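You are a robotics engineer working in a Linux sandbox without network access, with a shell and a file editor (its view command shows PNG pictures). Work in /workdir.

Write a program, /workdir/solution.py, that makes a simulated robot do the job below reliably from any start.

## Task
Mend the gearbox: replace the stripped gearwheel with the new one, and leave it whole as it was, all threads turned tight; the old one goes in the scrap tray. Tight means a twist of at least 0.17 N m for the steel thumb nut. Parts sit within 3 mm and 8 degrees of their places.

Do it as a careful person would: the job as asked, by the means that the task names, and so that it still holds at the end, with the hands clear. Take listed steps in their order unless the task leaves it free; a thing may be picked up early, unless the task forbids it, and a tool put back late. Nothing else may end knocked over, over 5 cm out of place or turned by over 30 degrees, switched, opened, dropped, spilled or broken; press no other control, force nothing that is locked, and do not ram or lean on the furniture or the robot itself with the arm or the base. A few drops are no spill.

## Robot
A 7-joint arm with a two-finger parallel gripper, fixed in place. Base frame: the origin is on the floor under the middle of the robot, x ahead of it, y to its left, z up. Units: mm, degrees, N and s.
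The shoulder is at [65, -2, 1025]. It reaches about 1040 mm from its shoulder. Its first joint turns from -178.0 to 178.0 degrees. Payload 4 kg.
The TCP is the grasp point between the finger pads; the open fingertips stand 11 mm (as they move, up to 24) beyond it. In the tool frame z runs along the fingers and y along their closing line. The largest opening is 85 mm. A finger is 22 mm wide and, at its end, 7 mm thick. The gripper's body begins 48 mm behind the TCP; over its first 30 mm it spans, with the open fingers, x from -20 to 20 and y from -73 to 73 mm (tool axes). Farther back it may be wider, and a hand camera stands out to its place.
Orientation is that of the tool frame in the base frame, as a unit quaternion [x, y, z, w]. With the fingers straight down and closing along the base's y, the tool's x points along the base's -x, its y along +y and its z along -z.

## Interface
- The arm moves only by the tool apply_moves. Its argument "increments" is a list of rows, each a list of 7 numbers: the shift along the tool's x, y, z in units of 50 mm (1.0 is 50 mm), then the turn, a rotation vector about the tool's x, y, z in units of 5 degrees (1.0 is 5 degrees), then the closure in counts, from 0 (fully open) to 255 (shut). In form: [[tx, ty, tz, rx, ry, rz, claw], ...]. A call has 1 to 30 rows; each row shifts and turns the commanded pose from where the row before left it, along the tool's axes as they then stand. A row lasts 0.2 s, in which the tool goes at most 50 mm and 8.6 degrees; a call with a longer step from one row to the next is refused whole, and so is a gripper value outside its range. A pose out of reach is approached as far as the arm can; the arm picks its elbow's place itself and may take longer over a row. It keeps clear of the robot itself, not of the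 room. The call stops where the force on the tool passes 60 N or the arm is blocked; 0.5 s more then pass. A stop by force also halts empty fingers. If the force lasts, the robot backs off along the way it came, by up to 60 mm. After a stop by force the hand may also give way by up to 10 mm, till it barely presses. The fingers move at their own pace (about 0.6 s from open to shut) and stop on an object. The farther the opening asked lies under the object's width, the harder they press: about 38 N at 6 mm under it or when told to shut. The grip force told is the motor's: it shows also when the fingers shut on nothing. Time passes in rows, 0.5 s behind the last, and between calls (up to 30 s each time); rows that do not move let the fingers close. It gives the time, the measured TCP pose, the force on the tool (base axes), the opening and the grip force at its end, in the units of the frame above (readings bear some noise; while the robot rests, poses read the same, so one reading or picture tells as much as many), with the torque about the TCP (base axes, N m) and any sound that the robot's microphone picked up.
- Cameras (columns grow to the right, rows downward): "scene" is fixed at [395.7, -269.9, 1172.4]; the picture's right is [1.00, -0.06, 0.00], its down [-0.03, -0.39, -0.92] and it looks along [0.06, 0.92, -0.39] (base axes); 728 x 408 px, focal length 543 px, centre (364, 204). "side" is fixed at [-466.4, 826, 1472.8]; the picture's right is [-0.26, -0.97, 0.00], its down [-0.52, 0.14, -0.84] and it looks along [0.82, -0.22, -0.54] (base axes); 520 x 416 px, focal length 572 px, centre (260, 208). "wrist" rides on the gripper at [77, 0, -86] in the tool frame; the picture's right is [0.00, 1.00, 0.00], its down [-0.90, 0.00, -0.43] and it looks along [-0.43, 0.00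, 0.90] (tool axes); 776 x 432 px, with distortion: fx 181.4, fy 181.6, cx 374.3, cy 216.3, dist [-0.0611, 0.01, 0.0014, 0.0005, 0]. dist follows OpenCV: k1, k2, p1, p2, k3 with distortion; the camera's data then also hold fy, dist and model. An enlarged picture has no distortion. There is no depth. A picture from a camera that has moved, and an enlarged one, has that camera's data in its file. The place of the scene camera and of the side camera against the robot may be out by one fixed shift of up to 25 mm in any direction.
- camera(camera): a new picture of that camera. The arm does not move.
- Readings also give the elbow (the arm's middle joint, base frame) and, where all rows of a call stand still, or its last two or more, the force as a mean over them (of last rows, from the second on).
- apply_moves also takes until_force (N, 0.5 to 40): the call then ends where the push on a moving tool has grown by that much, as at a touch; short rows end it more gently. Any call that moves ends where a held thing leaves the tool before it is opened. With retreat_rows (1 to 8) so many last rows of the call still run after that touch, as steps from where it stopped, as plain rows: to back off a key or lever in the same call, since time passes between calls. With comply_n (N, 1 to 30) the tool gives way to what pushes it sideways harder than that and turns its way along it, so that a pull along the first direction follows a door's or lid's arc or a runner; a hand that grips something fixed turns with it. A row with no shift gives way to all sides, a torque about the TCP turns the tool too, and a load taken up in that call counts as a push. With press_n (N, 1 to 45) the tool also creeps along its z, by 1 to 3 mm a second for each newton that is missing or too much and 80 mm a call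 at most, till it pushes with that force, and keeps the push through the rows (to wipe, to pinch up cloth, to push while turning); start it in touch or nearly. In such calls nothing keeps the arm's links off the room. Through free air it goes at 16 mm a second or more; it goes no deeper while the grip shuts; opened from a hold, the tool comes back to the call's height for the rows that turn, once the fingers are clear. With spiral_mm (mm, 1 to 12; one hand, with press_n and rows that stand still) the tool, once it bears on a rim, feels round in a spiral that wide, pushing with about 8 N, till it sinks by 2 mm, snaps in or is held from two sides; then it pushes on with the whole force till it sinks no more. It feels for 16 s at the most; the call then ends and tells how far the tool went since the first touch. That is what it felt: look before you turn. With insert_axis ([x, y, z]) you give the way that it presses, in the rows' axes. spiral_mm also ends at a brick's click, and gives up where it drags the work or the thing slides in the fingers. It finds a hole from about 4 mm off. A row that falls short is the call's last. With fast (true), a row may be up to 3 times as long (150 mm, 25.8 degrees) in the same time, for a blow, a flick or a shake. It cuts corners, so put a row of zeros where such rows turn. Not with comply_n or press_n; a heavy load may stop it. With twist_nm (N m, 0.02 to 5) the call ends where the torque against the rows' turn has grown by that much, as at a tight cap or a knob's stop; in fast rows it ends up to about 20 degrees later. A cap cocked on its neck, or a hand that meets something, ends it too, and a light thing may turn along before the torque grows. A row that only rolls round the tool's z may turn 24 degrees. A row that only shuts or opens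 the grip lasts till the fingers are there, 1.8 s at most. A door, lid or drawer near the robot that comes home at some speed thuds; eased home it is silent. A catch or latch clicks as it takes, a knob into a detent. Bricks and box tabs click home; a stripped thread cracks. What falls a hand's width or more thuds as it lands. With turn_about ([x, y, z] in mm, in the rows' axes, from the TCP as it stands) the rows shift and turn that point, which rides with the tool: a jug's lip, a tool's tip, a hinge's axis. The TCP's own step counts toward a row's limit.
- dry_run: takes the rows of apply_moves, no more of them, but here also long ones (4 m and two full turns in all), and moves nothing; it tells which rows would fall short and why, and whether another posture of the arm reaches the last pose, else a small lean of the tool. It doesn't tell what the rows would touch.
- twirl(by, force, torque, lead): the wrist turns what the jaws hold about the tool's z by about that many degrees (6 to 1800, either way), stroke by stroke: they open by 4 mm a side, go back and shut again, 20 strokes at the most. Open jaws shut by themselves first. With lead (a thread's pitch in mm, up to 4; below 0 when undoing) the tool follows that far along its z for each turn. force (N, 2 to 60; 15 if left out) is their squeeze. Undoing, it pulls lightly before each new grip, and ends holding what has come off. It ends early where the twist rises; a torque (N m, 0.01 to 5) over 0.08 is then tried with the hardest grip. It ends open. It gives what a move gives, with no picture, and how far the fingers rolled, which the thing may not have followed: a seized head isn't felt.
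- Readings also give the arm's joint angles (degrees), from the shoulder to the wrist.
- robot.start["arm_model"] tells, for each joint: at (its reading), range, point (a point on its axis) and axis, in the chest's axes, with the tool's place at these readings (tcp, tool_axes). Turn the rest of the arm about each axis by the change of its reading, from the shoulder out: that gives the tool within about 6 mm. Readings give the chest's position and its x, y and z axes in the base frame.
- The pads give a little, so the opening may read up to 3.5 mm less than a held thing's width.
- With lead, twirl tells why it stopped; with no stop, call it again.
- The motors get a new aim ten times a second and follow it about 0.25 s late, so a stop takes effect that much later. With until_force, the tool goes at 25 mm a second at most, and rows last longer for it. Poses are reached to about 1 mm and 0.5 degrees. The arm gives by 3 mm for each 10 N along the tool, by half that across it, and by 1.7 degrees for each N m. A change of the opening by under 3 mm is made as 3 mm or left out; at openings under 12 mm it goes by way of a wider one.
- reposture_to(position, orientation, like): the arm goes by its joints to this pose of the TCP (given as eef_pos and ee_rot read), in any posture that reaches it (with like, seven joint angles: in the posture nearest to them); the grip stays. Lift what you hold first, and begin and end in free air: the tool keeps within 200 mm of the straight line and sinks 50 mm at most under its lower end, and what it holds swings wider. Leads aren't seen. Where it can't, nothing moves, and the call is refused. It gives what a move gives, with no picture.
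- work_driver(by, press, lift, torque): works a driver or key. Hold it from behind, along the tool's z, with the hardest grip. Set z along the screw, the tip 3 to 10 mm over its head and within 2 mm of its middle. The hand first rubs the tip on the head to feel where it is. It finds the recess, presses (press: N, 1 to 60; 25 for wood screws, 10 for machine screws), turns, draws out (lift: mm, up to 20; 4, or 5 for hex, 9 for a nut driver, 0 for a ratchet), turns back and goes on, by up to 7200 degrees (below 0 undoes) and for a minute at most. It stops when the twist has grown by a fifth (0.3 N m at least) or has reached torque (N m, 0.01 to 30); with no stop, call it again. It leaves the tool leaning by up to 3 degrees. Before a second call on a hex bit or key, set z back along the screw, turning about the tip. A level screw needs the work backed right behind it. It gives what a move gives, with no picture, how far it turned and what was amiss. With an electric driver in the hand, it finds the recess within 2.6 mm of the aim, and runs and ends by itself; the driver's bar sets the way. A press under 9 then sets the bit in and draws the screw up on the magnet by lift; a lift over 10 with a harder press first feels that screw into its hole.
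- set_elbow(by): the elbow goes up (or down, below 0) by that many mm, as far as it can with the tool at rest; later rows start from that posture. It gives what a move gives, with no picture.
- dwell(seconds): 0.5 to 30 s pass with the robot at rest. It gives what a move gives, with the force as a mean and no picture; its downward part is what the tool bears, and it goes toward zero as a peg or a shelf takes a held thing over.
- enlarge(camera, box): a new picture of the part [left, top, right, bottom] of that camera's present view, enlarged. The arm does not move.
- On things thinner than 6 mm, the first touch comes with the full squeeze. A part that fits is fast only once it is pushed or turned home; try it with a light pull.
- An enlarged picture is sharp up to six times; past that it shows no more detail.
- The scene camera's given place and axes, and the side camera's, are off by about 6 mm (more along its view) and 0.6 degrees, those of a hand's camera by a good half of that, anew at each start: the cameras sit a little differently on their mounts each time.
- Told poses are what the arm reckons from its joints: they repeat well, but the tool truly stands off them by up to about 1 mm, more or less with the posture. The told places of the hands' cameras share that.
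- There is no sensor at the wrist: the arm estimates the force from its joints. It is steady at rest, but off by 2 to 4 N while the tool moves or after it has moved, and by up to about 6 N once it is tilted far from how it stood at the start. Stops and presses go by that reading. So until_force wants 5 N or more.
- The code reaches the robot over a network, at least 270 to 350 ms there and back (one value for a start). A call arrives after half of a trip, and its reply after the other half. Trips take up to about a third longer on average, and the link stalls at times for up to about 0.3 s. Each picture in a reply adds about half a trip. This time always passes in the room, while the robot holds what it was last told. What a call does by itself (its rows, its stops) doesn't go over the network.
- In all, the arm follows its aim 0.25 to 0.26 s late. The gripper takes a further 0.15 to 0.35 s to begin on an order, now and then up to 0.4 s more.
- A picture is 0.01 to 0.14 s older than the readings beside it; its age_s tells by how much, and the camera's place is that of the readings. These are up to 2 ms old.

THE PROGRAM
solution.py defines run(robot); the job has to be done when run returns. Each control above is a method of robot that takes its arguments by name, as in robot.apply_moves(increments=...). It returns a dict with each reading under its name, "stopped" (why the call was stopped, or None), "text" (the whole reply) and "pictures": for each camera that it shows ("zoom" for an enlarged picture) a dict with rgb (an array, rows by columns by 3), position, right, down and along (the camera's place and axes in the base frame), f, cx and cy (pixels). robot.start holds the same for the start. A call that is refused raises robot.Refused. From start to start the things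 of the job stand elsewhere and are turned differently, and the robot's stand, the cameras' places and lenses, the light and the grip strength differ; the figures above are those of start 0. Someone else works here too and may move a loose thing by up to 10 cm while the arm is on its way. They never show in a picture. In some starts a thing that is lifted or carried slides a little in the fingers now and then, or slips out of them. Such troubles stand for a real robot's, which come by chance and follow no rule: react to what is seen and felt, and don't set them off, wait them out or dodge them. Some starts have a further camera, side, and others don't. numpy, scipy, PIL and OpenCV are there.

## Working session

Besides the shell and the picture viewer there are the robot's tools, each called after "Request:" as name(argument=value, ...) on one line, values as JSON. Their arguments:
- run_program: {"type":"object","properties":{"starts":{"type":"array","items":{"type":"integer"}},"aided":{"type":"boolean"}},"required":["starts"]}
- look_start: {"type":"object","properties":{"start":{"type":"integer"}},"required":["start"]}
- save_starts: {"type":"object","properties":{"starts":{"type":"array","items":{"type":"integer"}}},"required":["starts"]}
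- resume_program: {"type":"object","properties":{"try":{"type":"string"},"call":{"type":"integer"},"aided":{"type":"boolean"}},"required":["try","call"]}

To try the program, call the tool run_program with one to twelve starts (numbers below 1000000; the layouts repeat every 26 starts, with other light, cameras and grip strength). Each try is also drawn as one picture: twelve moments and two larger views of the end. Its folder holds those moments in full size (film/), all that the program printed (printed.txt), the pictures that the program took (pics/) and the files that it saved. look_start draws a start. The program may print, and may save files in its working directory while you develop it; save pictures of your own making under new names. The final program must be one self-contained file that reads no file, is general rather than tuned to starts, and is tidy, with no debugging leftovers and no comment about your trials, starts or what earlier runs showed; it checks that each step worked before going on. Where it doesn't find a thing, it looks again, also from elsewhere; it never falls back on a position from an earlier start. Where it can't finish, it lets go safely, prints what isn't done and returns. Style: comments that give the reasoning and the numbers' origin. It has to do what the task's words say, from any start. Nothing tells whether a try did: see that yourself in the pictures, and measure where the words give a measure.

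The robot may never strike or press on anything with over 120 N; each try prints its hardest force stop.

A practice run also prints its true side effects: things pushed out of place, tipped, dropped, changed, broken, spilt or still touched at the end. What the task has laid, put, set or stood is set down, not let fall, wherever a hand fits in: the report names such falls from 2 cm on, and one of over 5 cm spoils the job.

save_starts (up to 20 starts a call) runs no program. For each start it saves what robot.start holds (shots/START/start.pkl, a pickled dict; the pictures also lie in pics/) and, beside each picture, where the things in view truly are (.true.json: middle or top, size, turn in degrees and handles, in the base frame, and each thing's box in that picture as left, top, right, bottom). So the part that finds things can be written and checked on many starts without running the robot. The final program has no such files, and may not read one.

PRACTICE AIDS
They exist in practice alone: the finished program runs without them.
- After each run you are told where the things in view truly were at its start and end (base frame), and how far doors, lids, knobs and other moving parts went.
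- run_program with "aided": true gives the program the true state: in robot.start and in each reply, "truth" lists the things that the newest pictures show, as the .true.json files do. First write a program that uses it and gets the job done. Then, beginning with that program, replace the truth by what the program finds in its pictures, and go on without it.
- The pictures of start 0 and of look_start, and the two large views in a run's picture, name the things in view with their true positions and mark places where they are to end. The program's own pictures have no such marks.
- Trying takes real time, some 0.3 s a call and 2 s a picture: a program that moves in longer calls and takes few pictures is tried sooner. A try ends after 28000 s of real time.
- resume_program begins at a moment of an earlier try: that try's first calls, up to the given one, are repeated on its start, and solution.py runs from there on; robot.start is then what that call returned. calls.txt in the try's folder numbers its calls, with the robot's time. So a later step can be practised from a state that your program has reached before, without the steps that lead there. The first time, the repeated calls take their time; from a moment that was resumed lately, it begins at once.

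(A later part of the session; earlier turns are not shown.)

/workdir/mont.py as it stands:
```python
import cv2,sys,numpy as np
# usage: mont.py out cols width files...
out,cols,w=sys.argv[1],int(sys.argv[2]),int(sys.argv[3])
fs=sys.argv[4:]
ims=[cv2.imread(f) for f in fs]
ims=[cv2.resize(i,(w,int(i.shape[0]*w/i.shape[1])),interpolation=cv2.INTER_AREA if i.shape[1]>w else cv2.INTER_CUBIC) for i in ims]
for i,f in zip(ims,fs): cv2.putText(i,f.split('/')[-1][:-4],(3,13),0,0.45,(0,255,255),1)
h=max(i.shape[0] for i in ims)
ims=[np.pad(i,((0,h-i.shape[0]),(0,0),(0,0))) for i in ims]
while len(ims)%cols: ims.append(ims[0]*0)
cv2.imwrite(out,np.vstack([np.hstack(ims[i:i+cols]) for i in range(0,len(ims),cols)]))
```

```bash
cd /workdir; cat $(ls -d runs/* | tail -1)/printed.txt | tr -s ' '
```

```text
t 2.8 [439. 382. 850.] err [0.5 0. 0.1] [ 0. 0. -0.03] F [-1.4, -0.3, 0.2] w 0 85.3 0.0 None
t 3.9 [439. 382. 850.] err [ 0.2 -0.1 0.5] [ 0.11 -0.04 -0.03] F [-1.4, -0.4, 0.1] w 0 85.3 0.1 None
t 5.0 [439. 382. 850.] err [ 0.2 -0.1 0.4] [ 0.11 -0.04 -0.03] F [-1.3, -0.3, 0.2] w 0 85.3 0.0 None
t 6.1 [439. 382. 850.] err [ 0.2 -0.1 0.5] [ 0.11 -0.04 -0.03] F [-1.2, -0.2, 0.1] w 0 85.3 0.0 None
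t 7.2 [439.3 382. 850. ] err [-0.1 -0.1 0.5] [ 0.11 -0.04 -0.03] F [-1.3, -0.2, 0.2] w 0 85.3 0.1 None
t 8.3 [439.6 382. 850. ] err [-0.4 -0.1 0.5] [ 0.11 -0.04 -0.03] F [-1.4, -0.3, 0.2] w 0 85.3 0.0 None
t 9.4 [439.9 382. 850. ] err [-0.7 -0.1 0.5] [ 0.11 -0.04 -0.03] F [-1.3, -0.4, 0.3] w 0 85.3 0.0 None
t 10.5 [440.2 382. 850. ] err [ 0.1 -0.1 0.6] [ 0.11 -0.04 -0.03] F [-1.0, 0.3, -0.3] w 0 85.3 0.0 None
t 11.7 [440.5 382. 850. ] err [-0.3 0. 0.6] [ 0.11 -0.04 -0.03] F [-1.0, 0.2, -0.1] w 0 85.3 0.1 None
t 12.8 [440.8 382. 850. ] err [-0.6 0. 0.6] [ 0.11 -0.04 -0.03] F [-1.1, 0.3, -0.4] w 0 85.3 0.0 None
t 13.9 [440.5 382. 850. ] err [-0.3 0. 0.6] [ 0.11 -0.04 -0.03] F [-1.1, 0.4, -0.2] w 0 85.3 0.0 None
t 15.0 [440.2 382. 850. ] err [0. 0. 0.6] [ 0.11 -0.04 -0.03] F [-1.2, 0.4, 0.0] w 0 85.3 0.2 None
t 16.1 [439.9 382. 850. ] err [ 0.3 -0.1 0.6] [ 0.11 -0.04 -0.03] F [-1.0, 0.3, -0.2] w 0 85.3 0.1 None
t 17.2 [439.6 382. 850. ] err [-0.5 -0.1 0.4] [ 0.11 -0.04 -0.03] F [-1.1, 0.5, -0.3] w 0 85.3 0.1 None
t 18.2 [439.3 382. 850. ] err [ 0. -0.2 0.6] [ 0.11 -0.04 -0.03] F [-1.1, 0.5, -0.2] w 0 85.3 0.0 None
t 19.3 [439. 382. 850.] err [ 0.3 -0.2 0.5] [ 0.11 -0.04 -0.03] F [-1.2, 0.4, -0.3] w 0 85.3 0.1 None
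t 20.6 [489. 382. 850.] err [ 0.1 0.1 -0.1] [ 0.04 0.11 -0.03] F [-1.3, 0.9, -0.1] w 0 85.3 0.1 None
t 22.0 [439. 382. 850.] err [-0.7 0. -0.1] [-0.04 -0.11 -0.03] F [-1.8, 1.6, -0.8] w 0 85.3 0.1 None
t 23.4 [389. 382. 850.] err [-0.7 0.1 0.2] [ 0.02 -0.26 -0.03] F [-0.6, -1.0, 0.3] w 0 85.3 0.1 None
t 24.6 [439. 382. 850.] err [-0.2 0.2 -0.1] [ 0.04 0.11 -0.03] F [-0.7, -0.3, -1.2] w 0 85.3 0.1 None
t 25.9 [439. 432. 850.] err [-0.3 1. 0.2] [-0.04 -0.11 -0.03] F [-1.1, 0.2, -0.1] w 0 85.3 0.0 None
t 27.2 [439. 382. 850.] err [-0.6 -0.2 0.4] [ 0.21 -0.09 -0.03] F [-0.9, 1.1, -0.3] w 0 85.3 0.0 None
t 28.5 [439. 332. 850.] err [-0.8 -0.4 -0.1] [ 0.11 -0.04 -0.03] F [-0.1, 1.4, -0.5] w 0 85.3 0.2 None
t 29.8 [439. 382. 850.] err [ 0.3 -0.1 0.5] [-0.04 -0.11 -0.03] F [-1.8, -0.1, -0.1] w 0 85.3 0.1 None
t 31.0 [439. 382. 900.] err [-0.1 -0.2 0.4] [ 0.11 -0.04 -0.03] F [0.3, 0.2, -0.7] w 0 85.3 0.1 None
t 32.3 [439. 382. 850.] err [0.1 0.4 0.2] [ 0.11 -0.04 -0.03] F [0.0, 0.9, 0.2] w 0 85.3 0.1 None
t 33.4 [439. 382. 820.] err [ 0. 0.5 -0.4] [ 0.11 -0.04 -0.03] F [-0.6, 0.0, 0.9] w 0 85.3 0.0 None
t 34.5 [439. 382. 850.] err [-0.1 0.1 -0.1] [ 0.11 -0.04 -0.03] F [-1.2, 1.0, -0.5] w 0 85.3 0.0 None
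t 35.9 [489. 382. 850.] err [0. 0. 0.6] [ 0.04 0.11 -0.03] F [-1.2, 0.3, -1.3] w 0 85.3 0.0 None
t 38.8 [439. 382. 850.] err [0.1 0.4 0.3] [ 0.11 -0.04 -0.03] F [-0.1, 0.1, -0.6] w 0 85.3 0.0 None
t 40.0 [439. 382. 900.] err [-0.1 0.1 0.2] [ 0.11 -0.04 -0.03] F [-2.0, 0.0, -0.6] w 0 85.3 0.1 None
t 42.9 [439. 382. 850.] err [ 0.5 -0.1 -0.1] [ 0. 0. -0.03] F [-1.3, 0.8, 1.6] w 0 85.3 0.1 None
t 44.4 [439. 382. 850.] err [ 0.5 -0.2 0.1] [ 0.11 -0.04 -0.03] F [-1.1, 0.8, 1.6] w 30 75.3 0.0 None
t 45.9 [439. 382. 850.] err [ 0.5 -0.2 0.1] [ 0.11 -0.04 -0.03] F [-1.1, 0.9, 1.8] w 60 65.1 0.0 None
t 47.4 [439. 382. 850.] err [ 0.5 -0.2 0.1] [ 0.11 -0.04 -0.03] F [-0.9, 0.7, 1.8] w 100 52.4 0.0 None
t 48.8 [439. 382. 850.] err [ 0.5 -0.2 0.1] [ 0.11 -0.04 -0.03] F [-1.1, 0.9, 1.7] w 140 38.3 0.1 None
t 50.4 [439. 382. 850.] err [ 0.5 -0.2 0.1] [ 0.11 -0.04 -0.03] F [-1.0, 0.8, 1.6] w 180 25.1 0.1 None
t 51.8 [439. 382. 850.] err [ 0.5 -0.2 0.1] [ 0.11 -0.04 -0.03] F [-1.2, 0.7, 1.7] w 200 18.4 0.1 None
t 53.3 [439. 382. 850.] err [ 0.5 -0.2 0.1] [ 0.11 -0.04 -0.03] F [-1.0, 0.8, 1.7] w 220 11.1 0.0 None
t 55.0 [439. 382. 850.] err [ 0.5 -0.2 0.1] [ 0.11 -0.04 -0.03] F [-1.0, 0.8, 1.8] w 230 8.9 0.0 None
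t 56.5 [439. 382. 850.] err [ 0.5 -0.2 0.1] [ 0.11 -0.04 -0.03] F [-1.1, 0.7, 1.8] w 255 0.0 29.9 None
t 58.4 [439. 382. 775.] err [-0.2 -0.4 -0.1] [ 0. 0. -0.03] F [-1.6, 0.3, -0.7] w 255 0.0 30.9 None
t 62.4 [439. 382. 745.] err [ 0.6 0.2 19. ] [ 0. 0. -0.03] F [-0.3, 1.0, 0.5] w 255 0.0 30.6 stopped in row 16: the force on the tool changed by as much as was asked; the commanded pose now lies on the row's line, as far along as the tool got
t: 62.4
eef_pos: [439.6, 382.2, 764.0]
ee_rot: [0.383, 0.924, 0.0, 0.0]
contact_force: [-0.3, 1.0, 0.5]
ft_torque: [-0.13, -0.02, 0.1]
gripper_width: 0.0
gripper_force: 30.6
joint angles: [50.4, 49.4, 9.2, 86.7, -9.9, 44.6, 97.7]
elbow: [268.1, 243.0, 1298.0]
joints allow a turn about the tool's z of: [310.0, -130.0]
chest position: [-0.1, -0.0, 1024.7]
chest axes: [[1.0, 0.0, 0.0], [0.0, 1.0, 0.0], [0.0, 0.0, 1.0]]
stopped in row 16: the force on the tool changed by as much as was asked; the commanded pose now lies on the row's line, as far along as the tool got
t 63.5 [439.6 382.2 764. ] err [-0.1 0. 0. ] [ 0.11 -0.04 -0.03] F [-0.3, 1.2, 0.1] w 255 0.0 30.8 None
t 64.5 [439.6 382.2 765. ] err [0.1 0. 0.2] [ 0.11 -0.04 -0.03] F [-1.1, 1.7, 0.1] w 255 0.0 30.6 None
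t 65.6 [439.6 382.2 766. ] err [0. 0.1 0.2] [ 0.11 -0.04 -0.03] F [-0.4, 1.6, -0.8] w 255 0.0 31.1 None
t 66.7 [439. 382. 775.] err [-0.5 -0.7 0.2] [ 0.11 -0.04 -0.03] F [-0.2, 1.0, -0.7] w 255 0.0 30.8 None
t 68.8 [439. 382. 775.] err [-0.3 -0.6 0. ] [ 0.11 -0.04 -0.03] F [-0.2, 0.9, -0.4] w 180 24.8 0.0 None
t 72.7 [439. 382. 745.] err [-0.2 0. 19. ] [ 0. 0. -0.03] F [-1.6, 0.5, 0.2] w 180 24.8 0.1 stopped in row 15: the force on the tool changed by as much as was asked; the commanded pose now lies on the row's line, as far along as the tool got
t 73.8 [438.8 382. 764. ] err [0. 0.1 0. ] [ 0.11 -0.04 -0.03] F [-1.6, 0.6, -0.3] w 180 24.8 0.0 None
t 74.9 [438.8 382. 765. ] err [0.1 0.2 0.1] [ 0.11 -0.04 -0.03] F [-1.1, 0.7, -0.9] w 180 24.8 0.0 None
t 75.9 [438.8 382. 766. ] err [0. 0.1 0.1] [ 0.11 -0.04 -0.03] F [-1.3, 0.8, -1.3] w 180 24.8 0.0 None
t 77.0 [439. 382. 775.] err [-0.7 0.1 -0.4] [ 0.11 -0.04 -0.03] F [-1.5, 1.1, -0.4] w 180 24.8 0.0 None
t 79.3 [439. 382. 775.] err [-0.5 -0.1 0.4] [ 0.11 -0.04 -0.03] F [-0.6, 1.2, -0.8] w 120 44.8 0.1 None
t 83.5 [439. 382. 745.] err [ 0.3 -0.1 16.9] [ 0. 0. -0.03] F [-0.7, 0.6, 2.0] w 120 44.8 0.0 stopped in row 16: the force on the tool changed by as much as was asked; the commanded pose now lies on the row's line, as far along as the tool got
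t 84.6 [439.3 381.9 761.9] err [0. 0. 0.] [ 0. 0. -0.03] F [-0.9, 0.5, 1.8] w 120 44.8 0.0 None
t 85.7 [439.3 381.9 762.9] err [-1. 0. 0.3] [ 0.11 -0.04 -0.03] F [-1.0, 1.0, 0.9] w 120 44.8 0.0 None
t 86.8 [439.3 381.9 763.9] err [-0.9 0.1 0. ] [ 0.11 -0.04 -0.03] F [-0.4, 0.2, -0.6] w 120 44.8 0.1 None
t 87.9 [439. 382. 775.] err [-1.1 -0.5 -0.1] [ 0. 0. -0.03] F [-0.8, 0.6, 0.2] w 120 44.8 0.1 None
t 90.0 [439. 382. 775.] err [-0.8 -0.2 0.2] [ 0.11 -0.04 -0.03] F [-0.8, 0.5, 0.4] w 60 64.8 0.0 None
t 95.2 [439. 382. 745.] err [-0.2 0.3 12.8] [ 0. 0. -0.03] F [0.7, 0.4, 1.7] w 60 64.8 0.5 stopped in row 22: the force on the tool changed by as much as was asked; the commanded pose now lies on the row's line, as far along as the tool got
t 96.3 [438.8 382.3 757.8] err [0. 0. 0.1] [ 0. 0. -0.03] F [0.5, 0.2, 1.5] w 60 64.8 0.1 None
t 97.3 [438.8 382.3 758.8] err [ 0. -1. 0.2] [ 0.11 -0.04 -0.03] F [0.1, 1.2, 0.5] w 60 64.8 0.2 None
t 98.4 [438.8 382.3 759.8] err [ 0. -0.7 -0.1] [ 0.11 -0.04 -0.03] F [-0.7, 1.3, 0.2] w 60 64.8 0.0 None
t 99.5 [439. 382. 775.] err [-0.7 -0.2 -0.3] [ 0.11 -0.04 -0.03] F [-0.8, 0.2, 0.3] w 60 64.8 0.0 None
t 101.7 [439. 382. 775.] err [-0.5 -0.7 -0.2] [ 0.11 -0.04 -0.03] F [-0.8, 0.1, 0.2] w 0 84.8 0.0 None
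t 108.3 [439. 382. 745.] err [ 0.1 -0.2 5.9] [ 0. 0. -0.03] F [-1.3, 0.3, 1.0] w 0 84.8 0.3 stopped in row 28: the force on the tool changed by as much as was asked; the commanded pose now lies on the row's line, as far along as the tool got
t 109.4 [439.1 381.8 750.9] err [-0.1 0. 0.1] [ 0. 0. -0.03] F [-1.0, 0.2, 0.8] w 0 84.8 0.1 None
t 110.5 [439.1 381.8 751.9] err [-0.3 -0.2 0.1] [ 0. 0. -0.03] F [-1.5, 0.0, -0.4] w 0 84.8 0.0 None
t 111.5 [439.1 381.8 752.9] err [-0.2 -0.3 0.3] [ 0.11 -0.04 -0.03] F [-1.4, 0.3, -0.9] w 0 84.8 0.0 None
t 112.6 [439. 382. 775.] err [-0.3 -0.5 0.1] [ 0.11 -0.04 -0.03] F [1.1, 0.2, 0.5] w 0 84.8 0.1 None
```

```bash
cd /workdir
cat > devlib.py <<'E'
import numpy as np, cv2, pickle
from scipy.spatial.transform import Rotation as Rot
np.set_printoptions(precision=2, suppress=True)
LOG=open('log.txt','w')
def log(*a): print(*a,file=LOG,flush=True)
def down(yaw):
    return Rot.from_euler('z', yaw, degrees=True) * Rot.from_quat([0,1,0,0])
def tip(w): return np.interp(w,[0,25,45,65,85],[24,24.2,22.2,18.1,11.1])
class Arm:
    def __init__(s, robot):
        s.r = robot; s.last = robot.start; s.w = robot.start['gripper_width']; s.n=0
        if robot.start['gripper_force']>5: s.w-=8
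        s.yaw=-130; s.sync()
    def sync(s):
        s.p = np.array(s.last['eef_pos'], float); s.R = Rot.from_quat(s.last['ee_rot'])
        x=s.R.apply([-1,0,0]); y=np.degrees(np.arctan2(x[1],x[0])); s.yaw=(y+310)%360-310
    def rep(s,tag):
        L=s.last
        log(tag,'t',L['t'], s.p, round(s.yaw,1),'err', np.array(L['eef_pos'])-s.p, (Rot.from_quat(L['ee_rot'])*s.R.inv()).as_rotvec(degrees=True), 'F', L['contact_force'],'T',L['ft_torque'], 'w', L['gripper_width'], L['gripper_force'], L['text'].split('1.0]]')[-1].strip())
    def goto(s, p=None, yaw=None, w=None, step=40, still=0, dyaw=8, **kw):
        p = s.p if p is None else np.array(p, float)
        yaw = s.yaw if yaw is None else yaw
        if w is not None: s.w=w
        claw=float(np.clip(255*(1-s.w/85),0,255))
        n = int(max(1, np.ceil(np.linalg.norm(p-s.p)/step), np.ceil(abs(yaw-s.yaw)/dyaw)))
        rows = []; Rc = s.R
        for i in range(n):
            Rn=down(s.yaw+(yaw-s.yaw)*(i+1)/n)
            rows.append([*(Rc.inv().apply((p-s.p)/n)/50), *((Rc.inv()*Rn).as_rotvec(degrees=True)/5), claw])
            Rc = Rn
        rows += [[0]*6+[claw]]*still
        p0=s.p
        for i in range(0,len(rows),30):
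            s.last = L = s.r.apply_moves(increments=[[float(v) for v in r] for r in rows[i:i+30]], **kw)
            if L['stopped']: break
        s.p, s.R, s.yaw = p, Rc, yaw
        if L['stopped'] or 'press_n' in kw:
            d=p-p0
            if np.linalg.norm(d)>0 and 'until_force' in kw:
                s.p=p0+d*((np.array(L['eef_pos'])-p0)@d)/(d@d)
            else: s.sync()
        s.rep('go')
        return s.last
    def z(s,z,**kw): return s.goto([s.p[0],s.p[1],z],**kw)
    def call(s,name,**kw):
        s.last=getattr(s.r,name)(**kw); s.sync(); s.rep(name+str(kw)); return s.last
    def zoom(s,P,rad,cam='wrist',name=None):
        if cam=='wrist':
            C=s.p+s.R.apply([77,0,-86]); A=s.R.apply([[0,1,0],[-.9026,0,-.4306],[-.4306,0,.9026]]); f,cx,cy=181.4,374.3,216.3
        else:
            c=s.cams[cam]; C=c['position']; A=np.array([c['right'],c['down'],c['along']]); f,cx,cy=c['f'],c['cx'],c['cy']
        d=A@(np.array(P)-C); x,y=cx+f*d[0]/d[2],cy+f*d[1]/d[2]; h=f*rad/d[2]
        r=s.r.enlarge(camera=cam,box=[int(x-h),int(y-h),int(x+h),int(y+h)])
        s.n+=1
        pickle.dump({'pic':r['pictures']['zoom'],'truth':r.get('truth'),'pos':s.last['eef_pos'],'rot':s.last['ee_rot'],'w':s.last['gripper_width']},open(f'z{s.n:02d}_{name}.pkl','wb'))
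        cv2.imwrite(f'z{s.n:02d}_{name}.png',r['pictures']['zoom']['rgb'][:,:,::-1])
        return r
    def over(s,P,h,yaw,w=None):
        s.goto(np.array([P[0],P[1],P[2]+h])-down(yaw).apply([77,0,-86]),yaw,w)
E
cat > exp.py <<'E'
def run(robot):
    a = Arm(robot); a.cams=robot.start['pictures']
    T = {t['name']: t for t in robot.start['truth']}
    B = np.array([529.0,472.3,0]); U=np.array([1,-1,0])/2**.5; V=np.array([1,1,0])/2**.5
    G=lambda u,v,z: B+u*U+v*V+[0,0,z]
    a.over(G(0,0,790),170,-45); a.zoom(G(0,0,790),120,name='top')
    a.over(G(-42.5,0,816),130,-45); a.zoom(G(-42.5,0,816),30,name='crank')
    a.goto(G(-42.5,0,870),-45,62)
    a.z(805+tip(46),step=10,until_force=10)
    a.goto(w=38)
    a.zoom(G(-42.5,0,816),35,name='crankin')
    a.z(a.p[2]+25,step=2)
    a.zoom(G(-42.5,0,816),45,'scene',name='crankup')
    a.goto(G(-60,-110,a.p[2]))
    a.z(785); a.z(765,step=1,until_force=6)
    a.goto(w=62); a.z(860)
    a.over(G(-42.5,0,804),120,-45); a.zoom(G(-42.5,0,804),20,name='pinion')
    a.over(G(-95,0,804),120,-45); a.zoom(G(-95,0,804),20,name='nut')
    a.goto(G(-95,0,850),-45,40)
    a.z(791+tip(24),step=10,until_force=10)
    a.zoom(G(-95,0,800),25,name='nutin')
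    for i in range(3):
        r=a.call('twirl',by=-720,lead=-1.0,torque=1.0)
        log(r['text'])
        r=a.zoom(G(-95,0,800),30,'scene',name='tw'); log([t for t in r['truth'] if 'nut' in t['name']])
        if a.last['gripper_force']>5: break
E
cat devlib.py exp.py > solution.py
```

```text
(no output)
```

Request:
run_program(starts=[0], aided=true)

```text
start 0: the program crashed; ended at 4 s after 2 calls; force stops 0; side effects: none; picture: runs/005_start0/film.png
truly, at the start (base frame, mm): drive pinion middle [499.0, 502.0, 778.0], turned -45.0 degrees; gearwheel middle [631.0, 233.0, 750.0], turned -46.0 degrees; output gear middle [559.0, 442.0, 778.0], turned -45.0 degrees; gear bridge middle [529.0, 472.0, 790.0], turned -45.0 degrees; crank wheel middle [499.0, 502.0, 812.0], turned -45.0 degrees; steel thumb nut middle [462.0, 540.0, 796.0], turned -45.0 degrees; steel thumb nut middle [596.0, 405.0, 796.0], turned -45.0 degrees; stripped gearwheel middle [530.0, 474.0, 762.0], turned -45.0 degrees; scrap top [347.0, 672.0, 744.0], turned -24.0 degrees; scrap tray middle [347.0, 672.0, 754.0], turned -24.0 degrees; roller cheek middle [125.0, 748.0, 750.0], turned -32.0 degrees
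truly, at the end (base frame, mm): drive pinion middle [499.0, 502.0, 778.0], turned -45.0 degrees; gearwheel middle [631.0, 233.0, 750.0], turned -46.0 degrees; output gear middle [559.0, 442.0, 778.0], turned -45.0 degrees; gear bridge middle [529.0, 472.0, 790.0], turned -45.0 degrees; crank wheel middle [499.0, 502.0, 812.0], turned -45.0 degrees; steel thumb nut middle [462.0, 540.0, 796.0], turned -45.0 degrees; steel thumb nut middle [596.0, 405.0, 796.0], turned -45.0 degrees; stripped gearwheel middle [530.0, 474.0, 762.0], turned -45.0 degrees; scrap top [347.0, 672.0, 744.0], turned -24.0 degrees; gearbox base middle [529.0, 472.0, 769.0], turned -45.0 degrees; gearbox leaflet middle [695.0, 758.0, 873.0], turned -63.0 degrees; scrap tray middle [347.0, 672.0, 754.0], turned -24.0 degrees
Traceback (most recent call last):
  File "solution.py", line 65, in run
    a.over(G(0,0,790),170,-45); a.zoom(G(0,0,790),120,name='top')
                                ~~~~~~^^^^^^^^^^^^^^^^^^^^^^^^^^^
  File "solution.py", line 53, in zoom
    r=s.r.enlarge(camera=cam,box=[int(x-h),int(y-h),int(x+h),int(y+h)])
Refused: -12 is not a number from 0 to 432
```

```bash
cd /workdir; D=$(ls -d runs/* | tail -1); ls $D; cat $D/log.txt | tr -s ' ' | grep -vE "^(chest|elbow|t:|contact|ft_|gripper|eef)"; python3 mont.py pics/m.png 3 600 $D/z*.png
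```

```text
calls.txt
film
film.png
log.txt
pics
printed.txt
solution.py
go t 2.9 [583.45 417.85 874. ] -45 err [ 0.45 -0.05 -0.3 ] [ 0.19 0.17 -0.03] F [-1.0, 0.3, 0.1] T [-0.01, -0.2, -0.01] w 85.3 0.0 [ WARN:0@0.008] global loadsave.cpp:275 findDecoder imread_('runs/005_start0/z*.png'): can't open/read file: check file path/integrity
Traceback (most recent call last):
  File "/workdir/mont.py", line 6, in <module>
    ims=[cv2.resize(i,(w,int(i.shape[0]*w/i.shape[1])),interpolation=cv2.INTER_AREA if i.shape[1]>w else cv2.INTER_CUBIC) for i in ims]
                             ^^^^^^^
AttributeError: 'NoneType' object has no attribute 'shape'
```

```bash
cd /workdir; python3 - <<'E'
s=open('devlib.py').read()
s=s.replace("box=[int(x-h),int(y-h),int(x+h),int(y+h)]","box=[max(0,int(x-h)),max(0,int(y-h)),min(W,int(x+h)),min(H,int(y+h))]").replace("        r=s.r.enlarge","        H,W={'wrist':(432,776),'scene':(408,728),'side':(416,520)}[cam]\n        r=s.r.enlarge")
open('devlib.py','w').write(s)
E
cat > last.sh <<'E'
cd /workdir; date; D=$(ls -d runs/* | tail -1); echo $D; cat $D/log.txt | tr -s ' ' | grep -vE "^(chest|elbow|t:|contact|ft_|gripper|eef)" | sed 's/the force on the tool changed by as much as was asked; the commanded pose now lies on the row.s line, as far along as the tool got/touch/'; python3 mont.py pics/m.png 3 600 $D/z*.png
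E
cat devlib.py exp.py > solution.py
```

```text
(no output)
```

Request:
run_program(starts=[0], aided=true)

```text
start 0: the program ran to its end; ended at 245 s after 28 calls; force stops 0; side effects: none; picture: runs/006_start0/film.png
truly, at the start (base frame, mm): drive pinion middle [499.0, 502.0, 778.0], turned -45.0 degrees; gearwheel middle [631.0, 233.0, 750.0], turned -46.0 degrees; output gear middle [559.0, 442.0, 778.0], turned -45.0 degrees; gear bridge middle [529.0, 472.0, 790.0], turned -45.0 degrees; crank wheel middle [499.0, 502.0, 812.0], turned -45.0 degrees; steel thumb nut middle [462.0, 540.0, 796.0], turned -45.0 degrees; steel thumb nut middle [596.0, 405.0, 796.0], turned -45.0 degrees; stripped gearwheel middle [530.0, 474.0, 762.0], turned -45.0 degrees; scrap top [347.0, 672.0, 744.0], turned -24.0 degrees; scrap tray middle [347.0, 672.0, 754.0], turned -24.0 degrees; roller cheek middle [125.0, 748.0, 750.0], turned -32.0 degrees
truly, at the end (base frame, mm): drive pinion middle [499.0, 502.0, 778.0], turned -45.0 degrees; gearwheel middle [631.0, 233.0, 750.0], turned -46.0 degrees; output gear middle [559.0, 442.0, 778.0], turned -45.0 degrees; gear bridge middle [529.0, 472.0, 790.0], turned -45.0 degrees; crank wheel middle [409.0, 437.0, 760.0], turned -45.0 degrees; steel thumb nut middle [462.0, 540.0, 802.0], turned -47.0 degrees; steel thumb nut middle [596.0, 405.0, 796.0], turned -45.0 degrees; stripped gearwheel middle [530.0, 474.0, 762.0], turned -45.0 degrees; scrap top [347.0, 672.0, 744.0], turned -24.0 degrees; gearbox base middle [529.0, 472.0, 769.0], turned -45.0 degrees; scrap tray middle [347.0, 672.0, 754.0], turned -24.0 degrees; gearbox leaflet middle [695.0, 758.0, 873.0], turned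 -63.0 degrees; roller cheek middle [125.0, 748.0, 750.0], turned -32.0 degrees
```

```bash
bash /workdir/last.sh
```

```text
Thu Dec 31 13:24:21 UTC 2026
runs/006_start0
go t 2.9 [583.45 417.85 874. ] -45 err [-0.05 0.55 -0.4 ] [-0.23 0.34 -0.03] F [-0.8, 0.4, 0.5] T [0.01, -0.14, 0.01] w 85.3 0.0 
go t 4.8 [553.4 447.9 860. ] -45 err [ 0. 0.1 -0.4] [-0.36 0.03 0.08] F [-0.6, -1.3, -0.3] T [0.2, -0.11, -0.01] w 85.3 0.0 
go t 7.5 [498.95 502.35 870. ] -45 err [ 0.85 -1.15 -0.9 ] [-0.11 0.04 0.08] F [-1.3, -0.1, 0.0] T [0.07, -0.16, 0.02] w 62.4 0.0 
go t 10.8 [498.95 502.35 827. ] -45 err [-0.35 0.25 -0.2 ] [-0.11 0.04 0.08] F [-0.9, 0.4, 0.4] T [-0.01, -0.08, 0.06] w 62.4 0.0 
go t 13.1 [498.95 502.35 827. ] -45 err [-0.25 0.05 -0.39] [-0.11 0.04 0.08] F [-0.8, 0.3, 0.7] T [0.03, -0.08, 0.05] w 45.9 36.7 
go t 17.2 [498.95 502.35 852. ] -45 err [0.15 0.35 0.21] [-0.11 0.04 0.08] F [-1.8, 0.2, -0.4] T [0.21, -0.23, -0.06] w 45.9 37.1 
go t 19.5 [408.79 436.94 852. ] -45 err [-0.29 0.06 -0.29] [-0.15 -0.06 0.08] F [-1.2, 0.4, -0.7] T [0.03, -0.11, -0.01] w 45.9 37.1 
go t 20.8 [408.79 436.94 785. ] -45 err [ 0.51 0.46 -0.9 ] [-0.11 0.04 0.08] F [-1.5, -0.4, -0.3] T [0.06, -0.11, -0.01] w 45.9 36.8 
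go t 24.7 [408.79 436.94 774.6 ] -45 err [0.11 0.46 0. ] [-0.11 0.04 0.08] F [-1.1, 0.1, 1.4] T [0.11, -0.21, 0.04] w 45.9 36.9 stopped in row 14: touch
go t 26.2 [408.79 436.94 774.6 ] -45 err [0.11 0.46 0. ] [-0.11 0.04 0.08] F [-0.9, 0.3, 1.0] T [0.07, -0.18, 0.01] w 62.4 0.0 
go t 27.7 [408.79 436.94 860. ] -45 err [-0.69 -0.44 0.4 ] [-0.11 0.04 0.08] F [-1.6, -0.4, 0.2] T [0.1, -0.19, -0.03] w 62.4 0.0 
go t 29.3 [553.4 447.9 838. ] -45 err [-0.5 0.3 0. ] [-0.12 0.3 0.08] F [-1.7, -0.2, -0.2] T [0.04, -0.24, 0.03] w 62.4 0.1 
go t 31.1 [516.27 485.03 838. ] -45 err [ 0.43 -0.13 0.3 ] [-0.15 -0.06 0.08] F [0.1, -0.8, -0.2] T [0.13, -0.01, -0.06] w 62.4 0.0 
go t 33.5 [461.82 539.48 850. ] -45 err [-0.42 0.02 0.4 ] [-0.11 0.04 0.08] F [-1.2, -0.2, 1.5] T [0.08, -0.17, -0.07] w 40.5 0.0 
go t 35.8 [461.82 539.48 815.19] -45 err [-0.02 -0.08 -0.49] [-0.17 0.19 0.08] F [-0.4, 0.2, 0.8] T [-0.01, -0.07, 0.05] w 40.5 0.0 
twirl{'by': -720, 'lead': -1.0, 'torque': 1.0} t 104.5 [461.5 539.3 818. ] -45.4 err [0. 0. 0.] [0. 0. 0.] F [-0.4, -0.5, 0.4] T [0.06, 0.0, -0.04] w 35.9 0.0 fingers rolled: -720.0
strokes: 5
ee_rot: [0.386, 0.923, -0.003, 0.0]
mean force: [-0.15, -0.61, 0.32]
joint angles: [49.3, 63.3, -12.4, 43.9, 11.6, 74.0, 76.4]
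fingers rolled: -720.0
strokes: 5
[{'name': 'steel thumb nut', 'centre': [462.0, 540.0, 798.0], 'size': [24.0, 24.0, 14.0], 'yaw': -46.0, 'tilt': 0, 'foot_top_z': [791.0, 805.0]}, {'name': 'steel thumb nut', 'centre': [596.0, 405.0, 796.0], 'size': [24.0, 24.0, 14.0], 'yaw': -45.0, 'tilt': 0, 'foot_top_z': [789.0, 803.0]}]
twirl{'by': -720, 'lead': -1.0, 'torque': 1.0} t 173.8 [461.1 539.8 820.9] -45.4 err [0. 0. 0.] [0. 0. 0.] F [-0.9, 0.8, 0.0] T [-0.06, -0.13, 0.08] w 35.9 0.1 fingers rolled: -720.0
strokes: 6
ee_rot: [0.386, 0.923, -0.005, 0.004]
mean force: [-0.9, 0.95, -0.2]
joint angles: [48.3, 63.7, -16.6, 43.4, 15.9, 74.9, 74.3]
fingers rolled: -720.0
strokes: 6
[{'name': 'steel thumb nut', 'centre': [462.0, 540.0, 800.0], 'size': [24.0, 24.0, 14.0], 'yaw': -46.0, 'tilt': 0, 'foot_top_z': [793.0, 807.0]}, {'name': 'steel thumb nut', 'centre': [596.0, 405.0, 796.0], 'size': [24.0, 24.0, 14.0], 'yaw': -45.0, 'tilt': 0, 'foot_top_z': [789.0, 803.0]}]
twirl{'by': -720, 'lead': -1.0, 'torque': 1.0} t 243.9 [460.9 539.5 823.4] -45.2 err [0. 0. 0.] [0. 0. 0.] F [-0.3, -0.3, 0.5] T [0.14, -0.01, -0.06] w 35.6 0.0 fingers rolled: -720.0
strokes: 6
ee_rot: [0.384, 0.923, -0.001, 0.009]
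mean force: [-0.38, -0.36, 0.43]
joint angles: [48.0, 63.1, -17.9, 44.5, 17.6, 74.2, 73.6]
fingers rolled: -720.0
strokes: 6
[{'name': 'steel thumb nut', 'centre': [462.0, 540.0, 802.0], 'size': [24.0, 24.0, 14.0], 'yaw': -47.0, 'tilt': 0, 'foot_top_z': [795.0, 809.0]}, {'name': 'steel thumb nut', 'centre': [596.0, 405.0, 796.0], 'size': [24.0, 24.0, 14.0], 'yaw': -45.0, 'tilt': 0, 'foot_top_z': [789.0, 803.0]}]
```

View /workdir/pics/m.png

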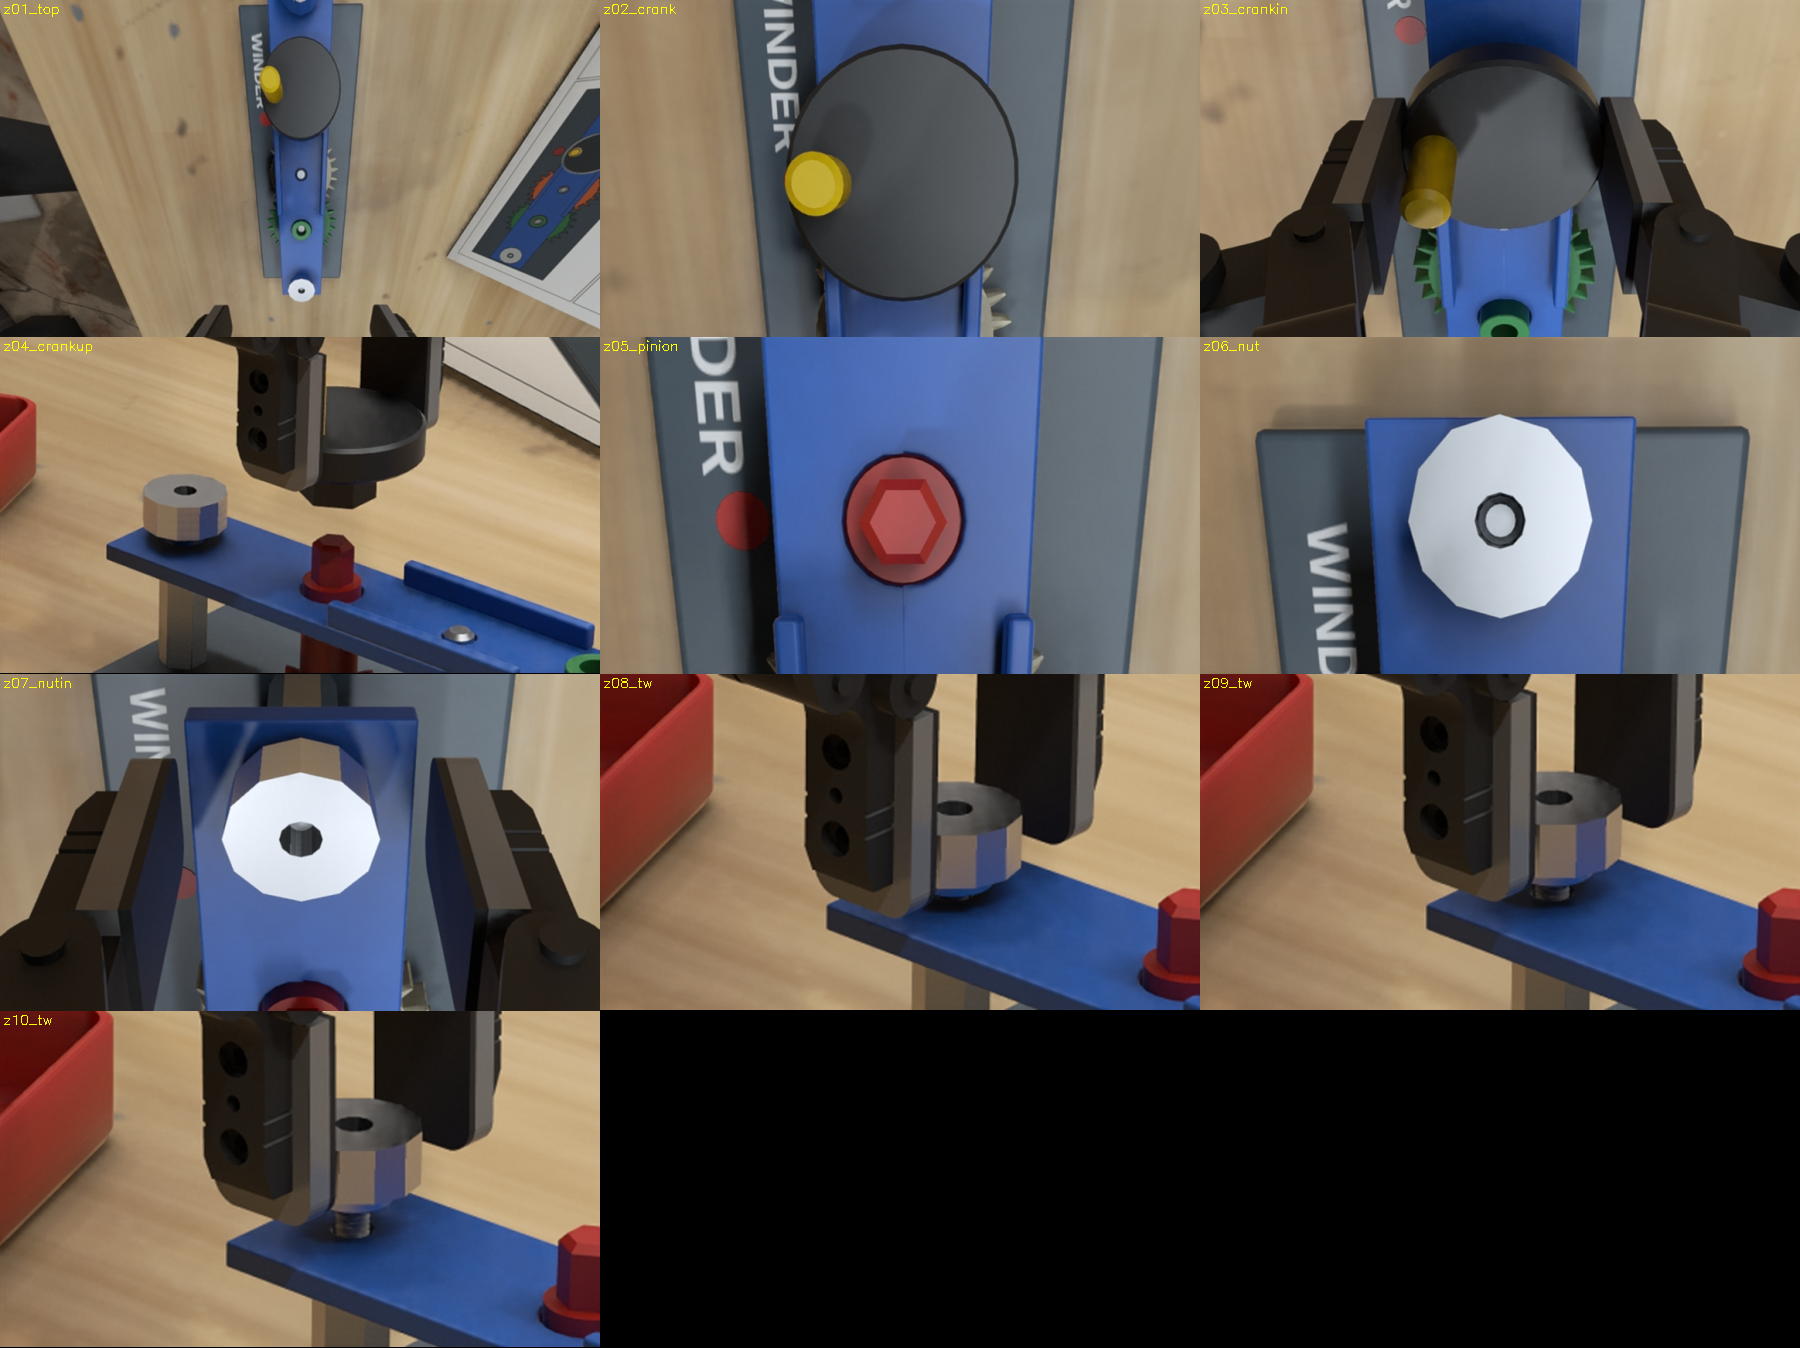

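```bash
cd /workdir
python3 - <<'E'
s=open('devlib.py').read()
s=s.replace("import numpy as np, cv2, pickle","import numpy as np, cv2, pickle, time\nT0=time.time()").replace("log(tag,'t',L['t'],","log(tag,'t',L['t'],'rt',int(time.time()-T0),'j7',L['joint angles'][6],")
open('devlib.py','w').write(s)
E
cat > exp.py <<'E'
B = np.array([529.0,472.3,0]); U=np.array([1,-1,0])/2**.5; V=np.array([1,1,0])/2**.5
G=lambda u,v,z: B+u*U+v*V+[0,0,z]
def tr(r,n): log('   TRUE',[(t['centre'],t['yaw'],t['tilt']) for t in r['truth'] if n in t['name']])
def setdown(a,P,ztcp,w,yaw=None):
    a.goto([P[0],P[1],a.p[2]],yaw,dyaw=8.5); a.z(ztcp+4); a.z(ztcp-5,step=1.5,until_force=6); a.goto(w=w); a.z(860)
def run(robot):
    a = Arm(robot); a.cams=robot.start['pictures']
    a.goto(G(-42.5,0,870),-45,62)
    a.z(805+tip(46),step=10)
    a.goto(w=38)
    a.z(a.p[2]+25,step=5)
    setdown(a,G(-90,-100,0),775,62)
    for k,u in enumerate((-95,95)):
        a.goto(G(u,0,850),-135,34)
        lo=a.yaw-(a.last['joint angles'][6]+165); lo=np.round(lo/30)*30
        a.goto(yaw=lo,dyaw=23.9)
        z=792+tip(24)
        a.z(z,step=10)
        for i in range(12):
            a.goto(w=16)
            a.goto(yaw=lo+330,dyaw=23.9)
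            z+=330/360
            if i>=4:
                a.z(z+2.5,still=2)
                if a.last['contact_force'][2]>-3: break
            a.z(z,w=31)
            a.goto(yaw=lo,dyaw=23.9)
        r=a.zoom(G(u,0,800),30,'scene',name='tw'); tr(r,'nut')
        a.z(850,step=10)
        a.goto(yaw=-45,dyaw=23.9)
        if k==0:
            a.zoom(G(u,0,810),35,'scene',name='nutup')
            a.zoom(a.p-[0,0,15],20,name='nutin')
        setdown(a,G(-30+50*k,-100,0),767,34)
    a.over(G(95,0,789),130,-45); a.zoom(G(95,0,789),22,name='stud')
    a.goto(G(0,0,850),-45,52)
    a.z(784+tip(38),step=10)
    a.goto(w=30)
    a.zoom(a.p-[0,0,15],110,name='brin')
    a.z(a.p[2]+30,step=2,until_force=15)
    r=a.zoom(G(0,0,790),70,'scene',name='brup'); tr(r,'')
E
cat devlib.py exp.py > solution.py
```

```text
(no output)
```

Request:
run_program(starts=[0], aided=true)

```text
start 0: the program crashed; ended at 259 s after 89 calls; force stops 1, the hardest at 76 N; side effects: gb base was pushed out of place; picture: runs/007_start0/film.png
truly, at the start (base frame, mm): drive pinion middle [499.0, 502.0, 778.0], turned -45.0 degrees; gearwheel middle [631.0, 233.0, 750.0], turned -46.0 degrees; output gear middle [559.0, 442.0, 778.0], turned -45.0 degrees; gear bridge middle [529.0, 472.0, 790.0], turned -45.0 degrees; crank wheel middle [499.0, 502.0, 812.0], turned -45.0 degrees; steel thumb nut middle [462.0, 540.0, 796.0], turned -45.0 degrees; steel thumb nut middle [596.0, 405.0, 796.0], turned -45.0 degrees; stripped gearwheel middle [530.0, 474.0, 762.0], turned -45.0 degrees; scrap top [347.0, 672.0, 744.0], turned -24.0 degrees; scrap tray middle [347.0, 672.0, 754.0], turned -24.0 degrees; roller cheek middle [125.0, 748.0, 750.0], turned -32.0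 degrees
truly, at the end (base frame, mm): drive pinion middle [456.0, 516.0, 784.0], turned -74.0 degrees; gearwheel middle [631.0, 233.0, 750.0], turned -46.0 degrees; shaft spacer middle [474.0, 433.0, 764.0], turned -75.0 degrees; output gear middle [478.0, 434.0, 785.0], turned -75.0 degrees; gear bridge middle [469.0, 476.0, 796.0], turned -75.0 degrees; crank wheel middle [385.0, 464.0, 760.0], turned -36.0 degrees; steel thumb nut middle [435.0, 426.0, 748.0], turned 27.0 degrees; steel thumb nut middle [494.0, 384.0, 806.0], turned 86.0 degrees; stripped gearwheel middle [466.0, 475.0, 769.0], turned -75.0 degrees; scrap top [347.0, 672.0, 744.0], turned -24.0 degrees; gearbox base middle [465.0, 475.0, 775.0], turned -75.0 degrees; scrap tray middle [347.0, 672.0, 754.0], turned -24.0 degrees; gearbox leaflet middle [695.0, 758.0, 873.0], turned -63.0 degrees
Traceback (most recent call last):
  File "solution.py", line 102, in run
    r=a.zoom(G(0,0,790),70,'scene',name='brup'); tr(r,'')
                                                 ~~^^^^^^
  File "solution.py", line 64, in tr
    def tr(r,n): log('   TRUE',[(t['centre'],t['yaw'],t['tilt']) for t in r['truth'] if n in t['name']])
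                                 ~^^^^^^^^^^
KeyError: 'centre'
```

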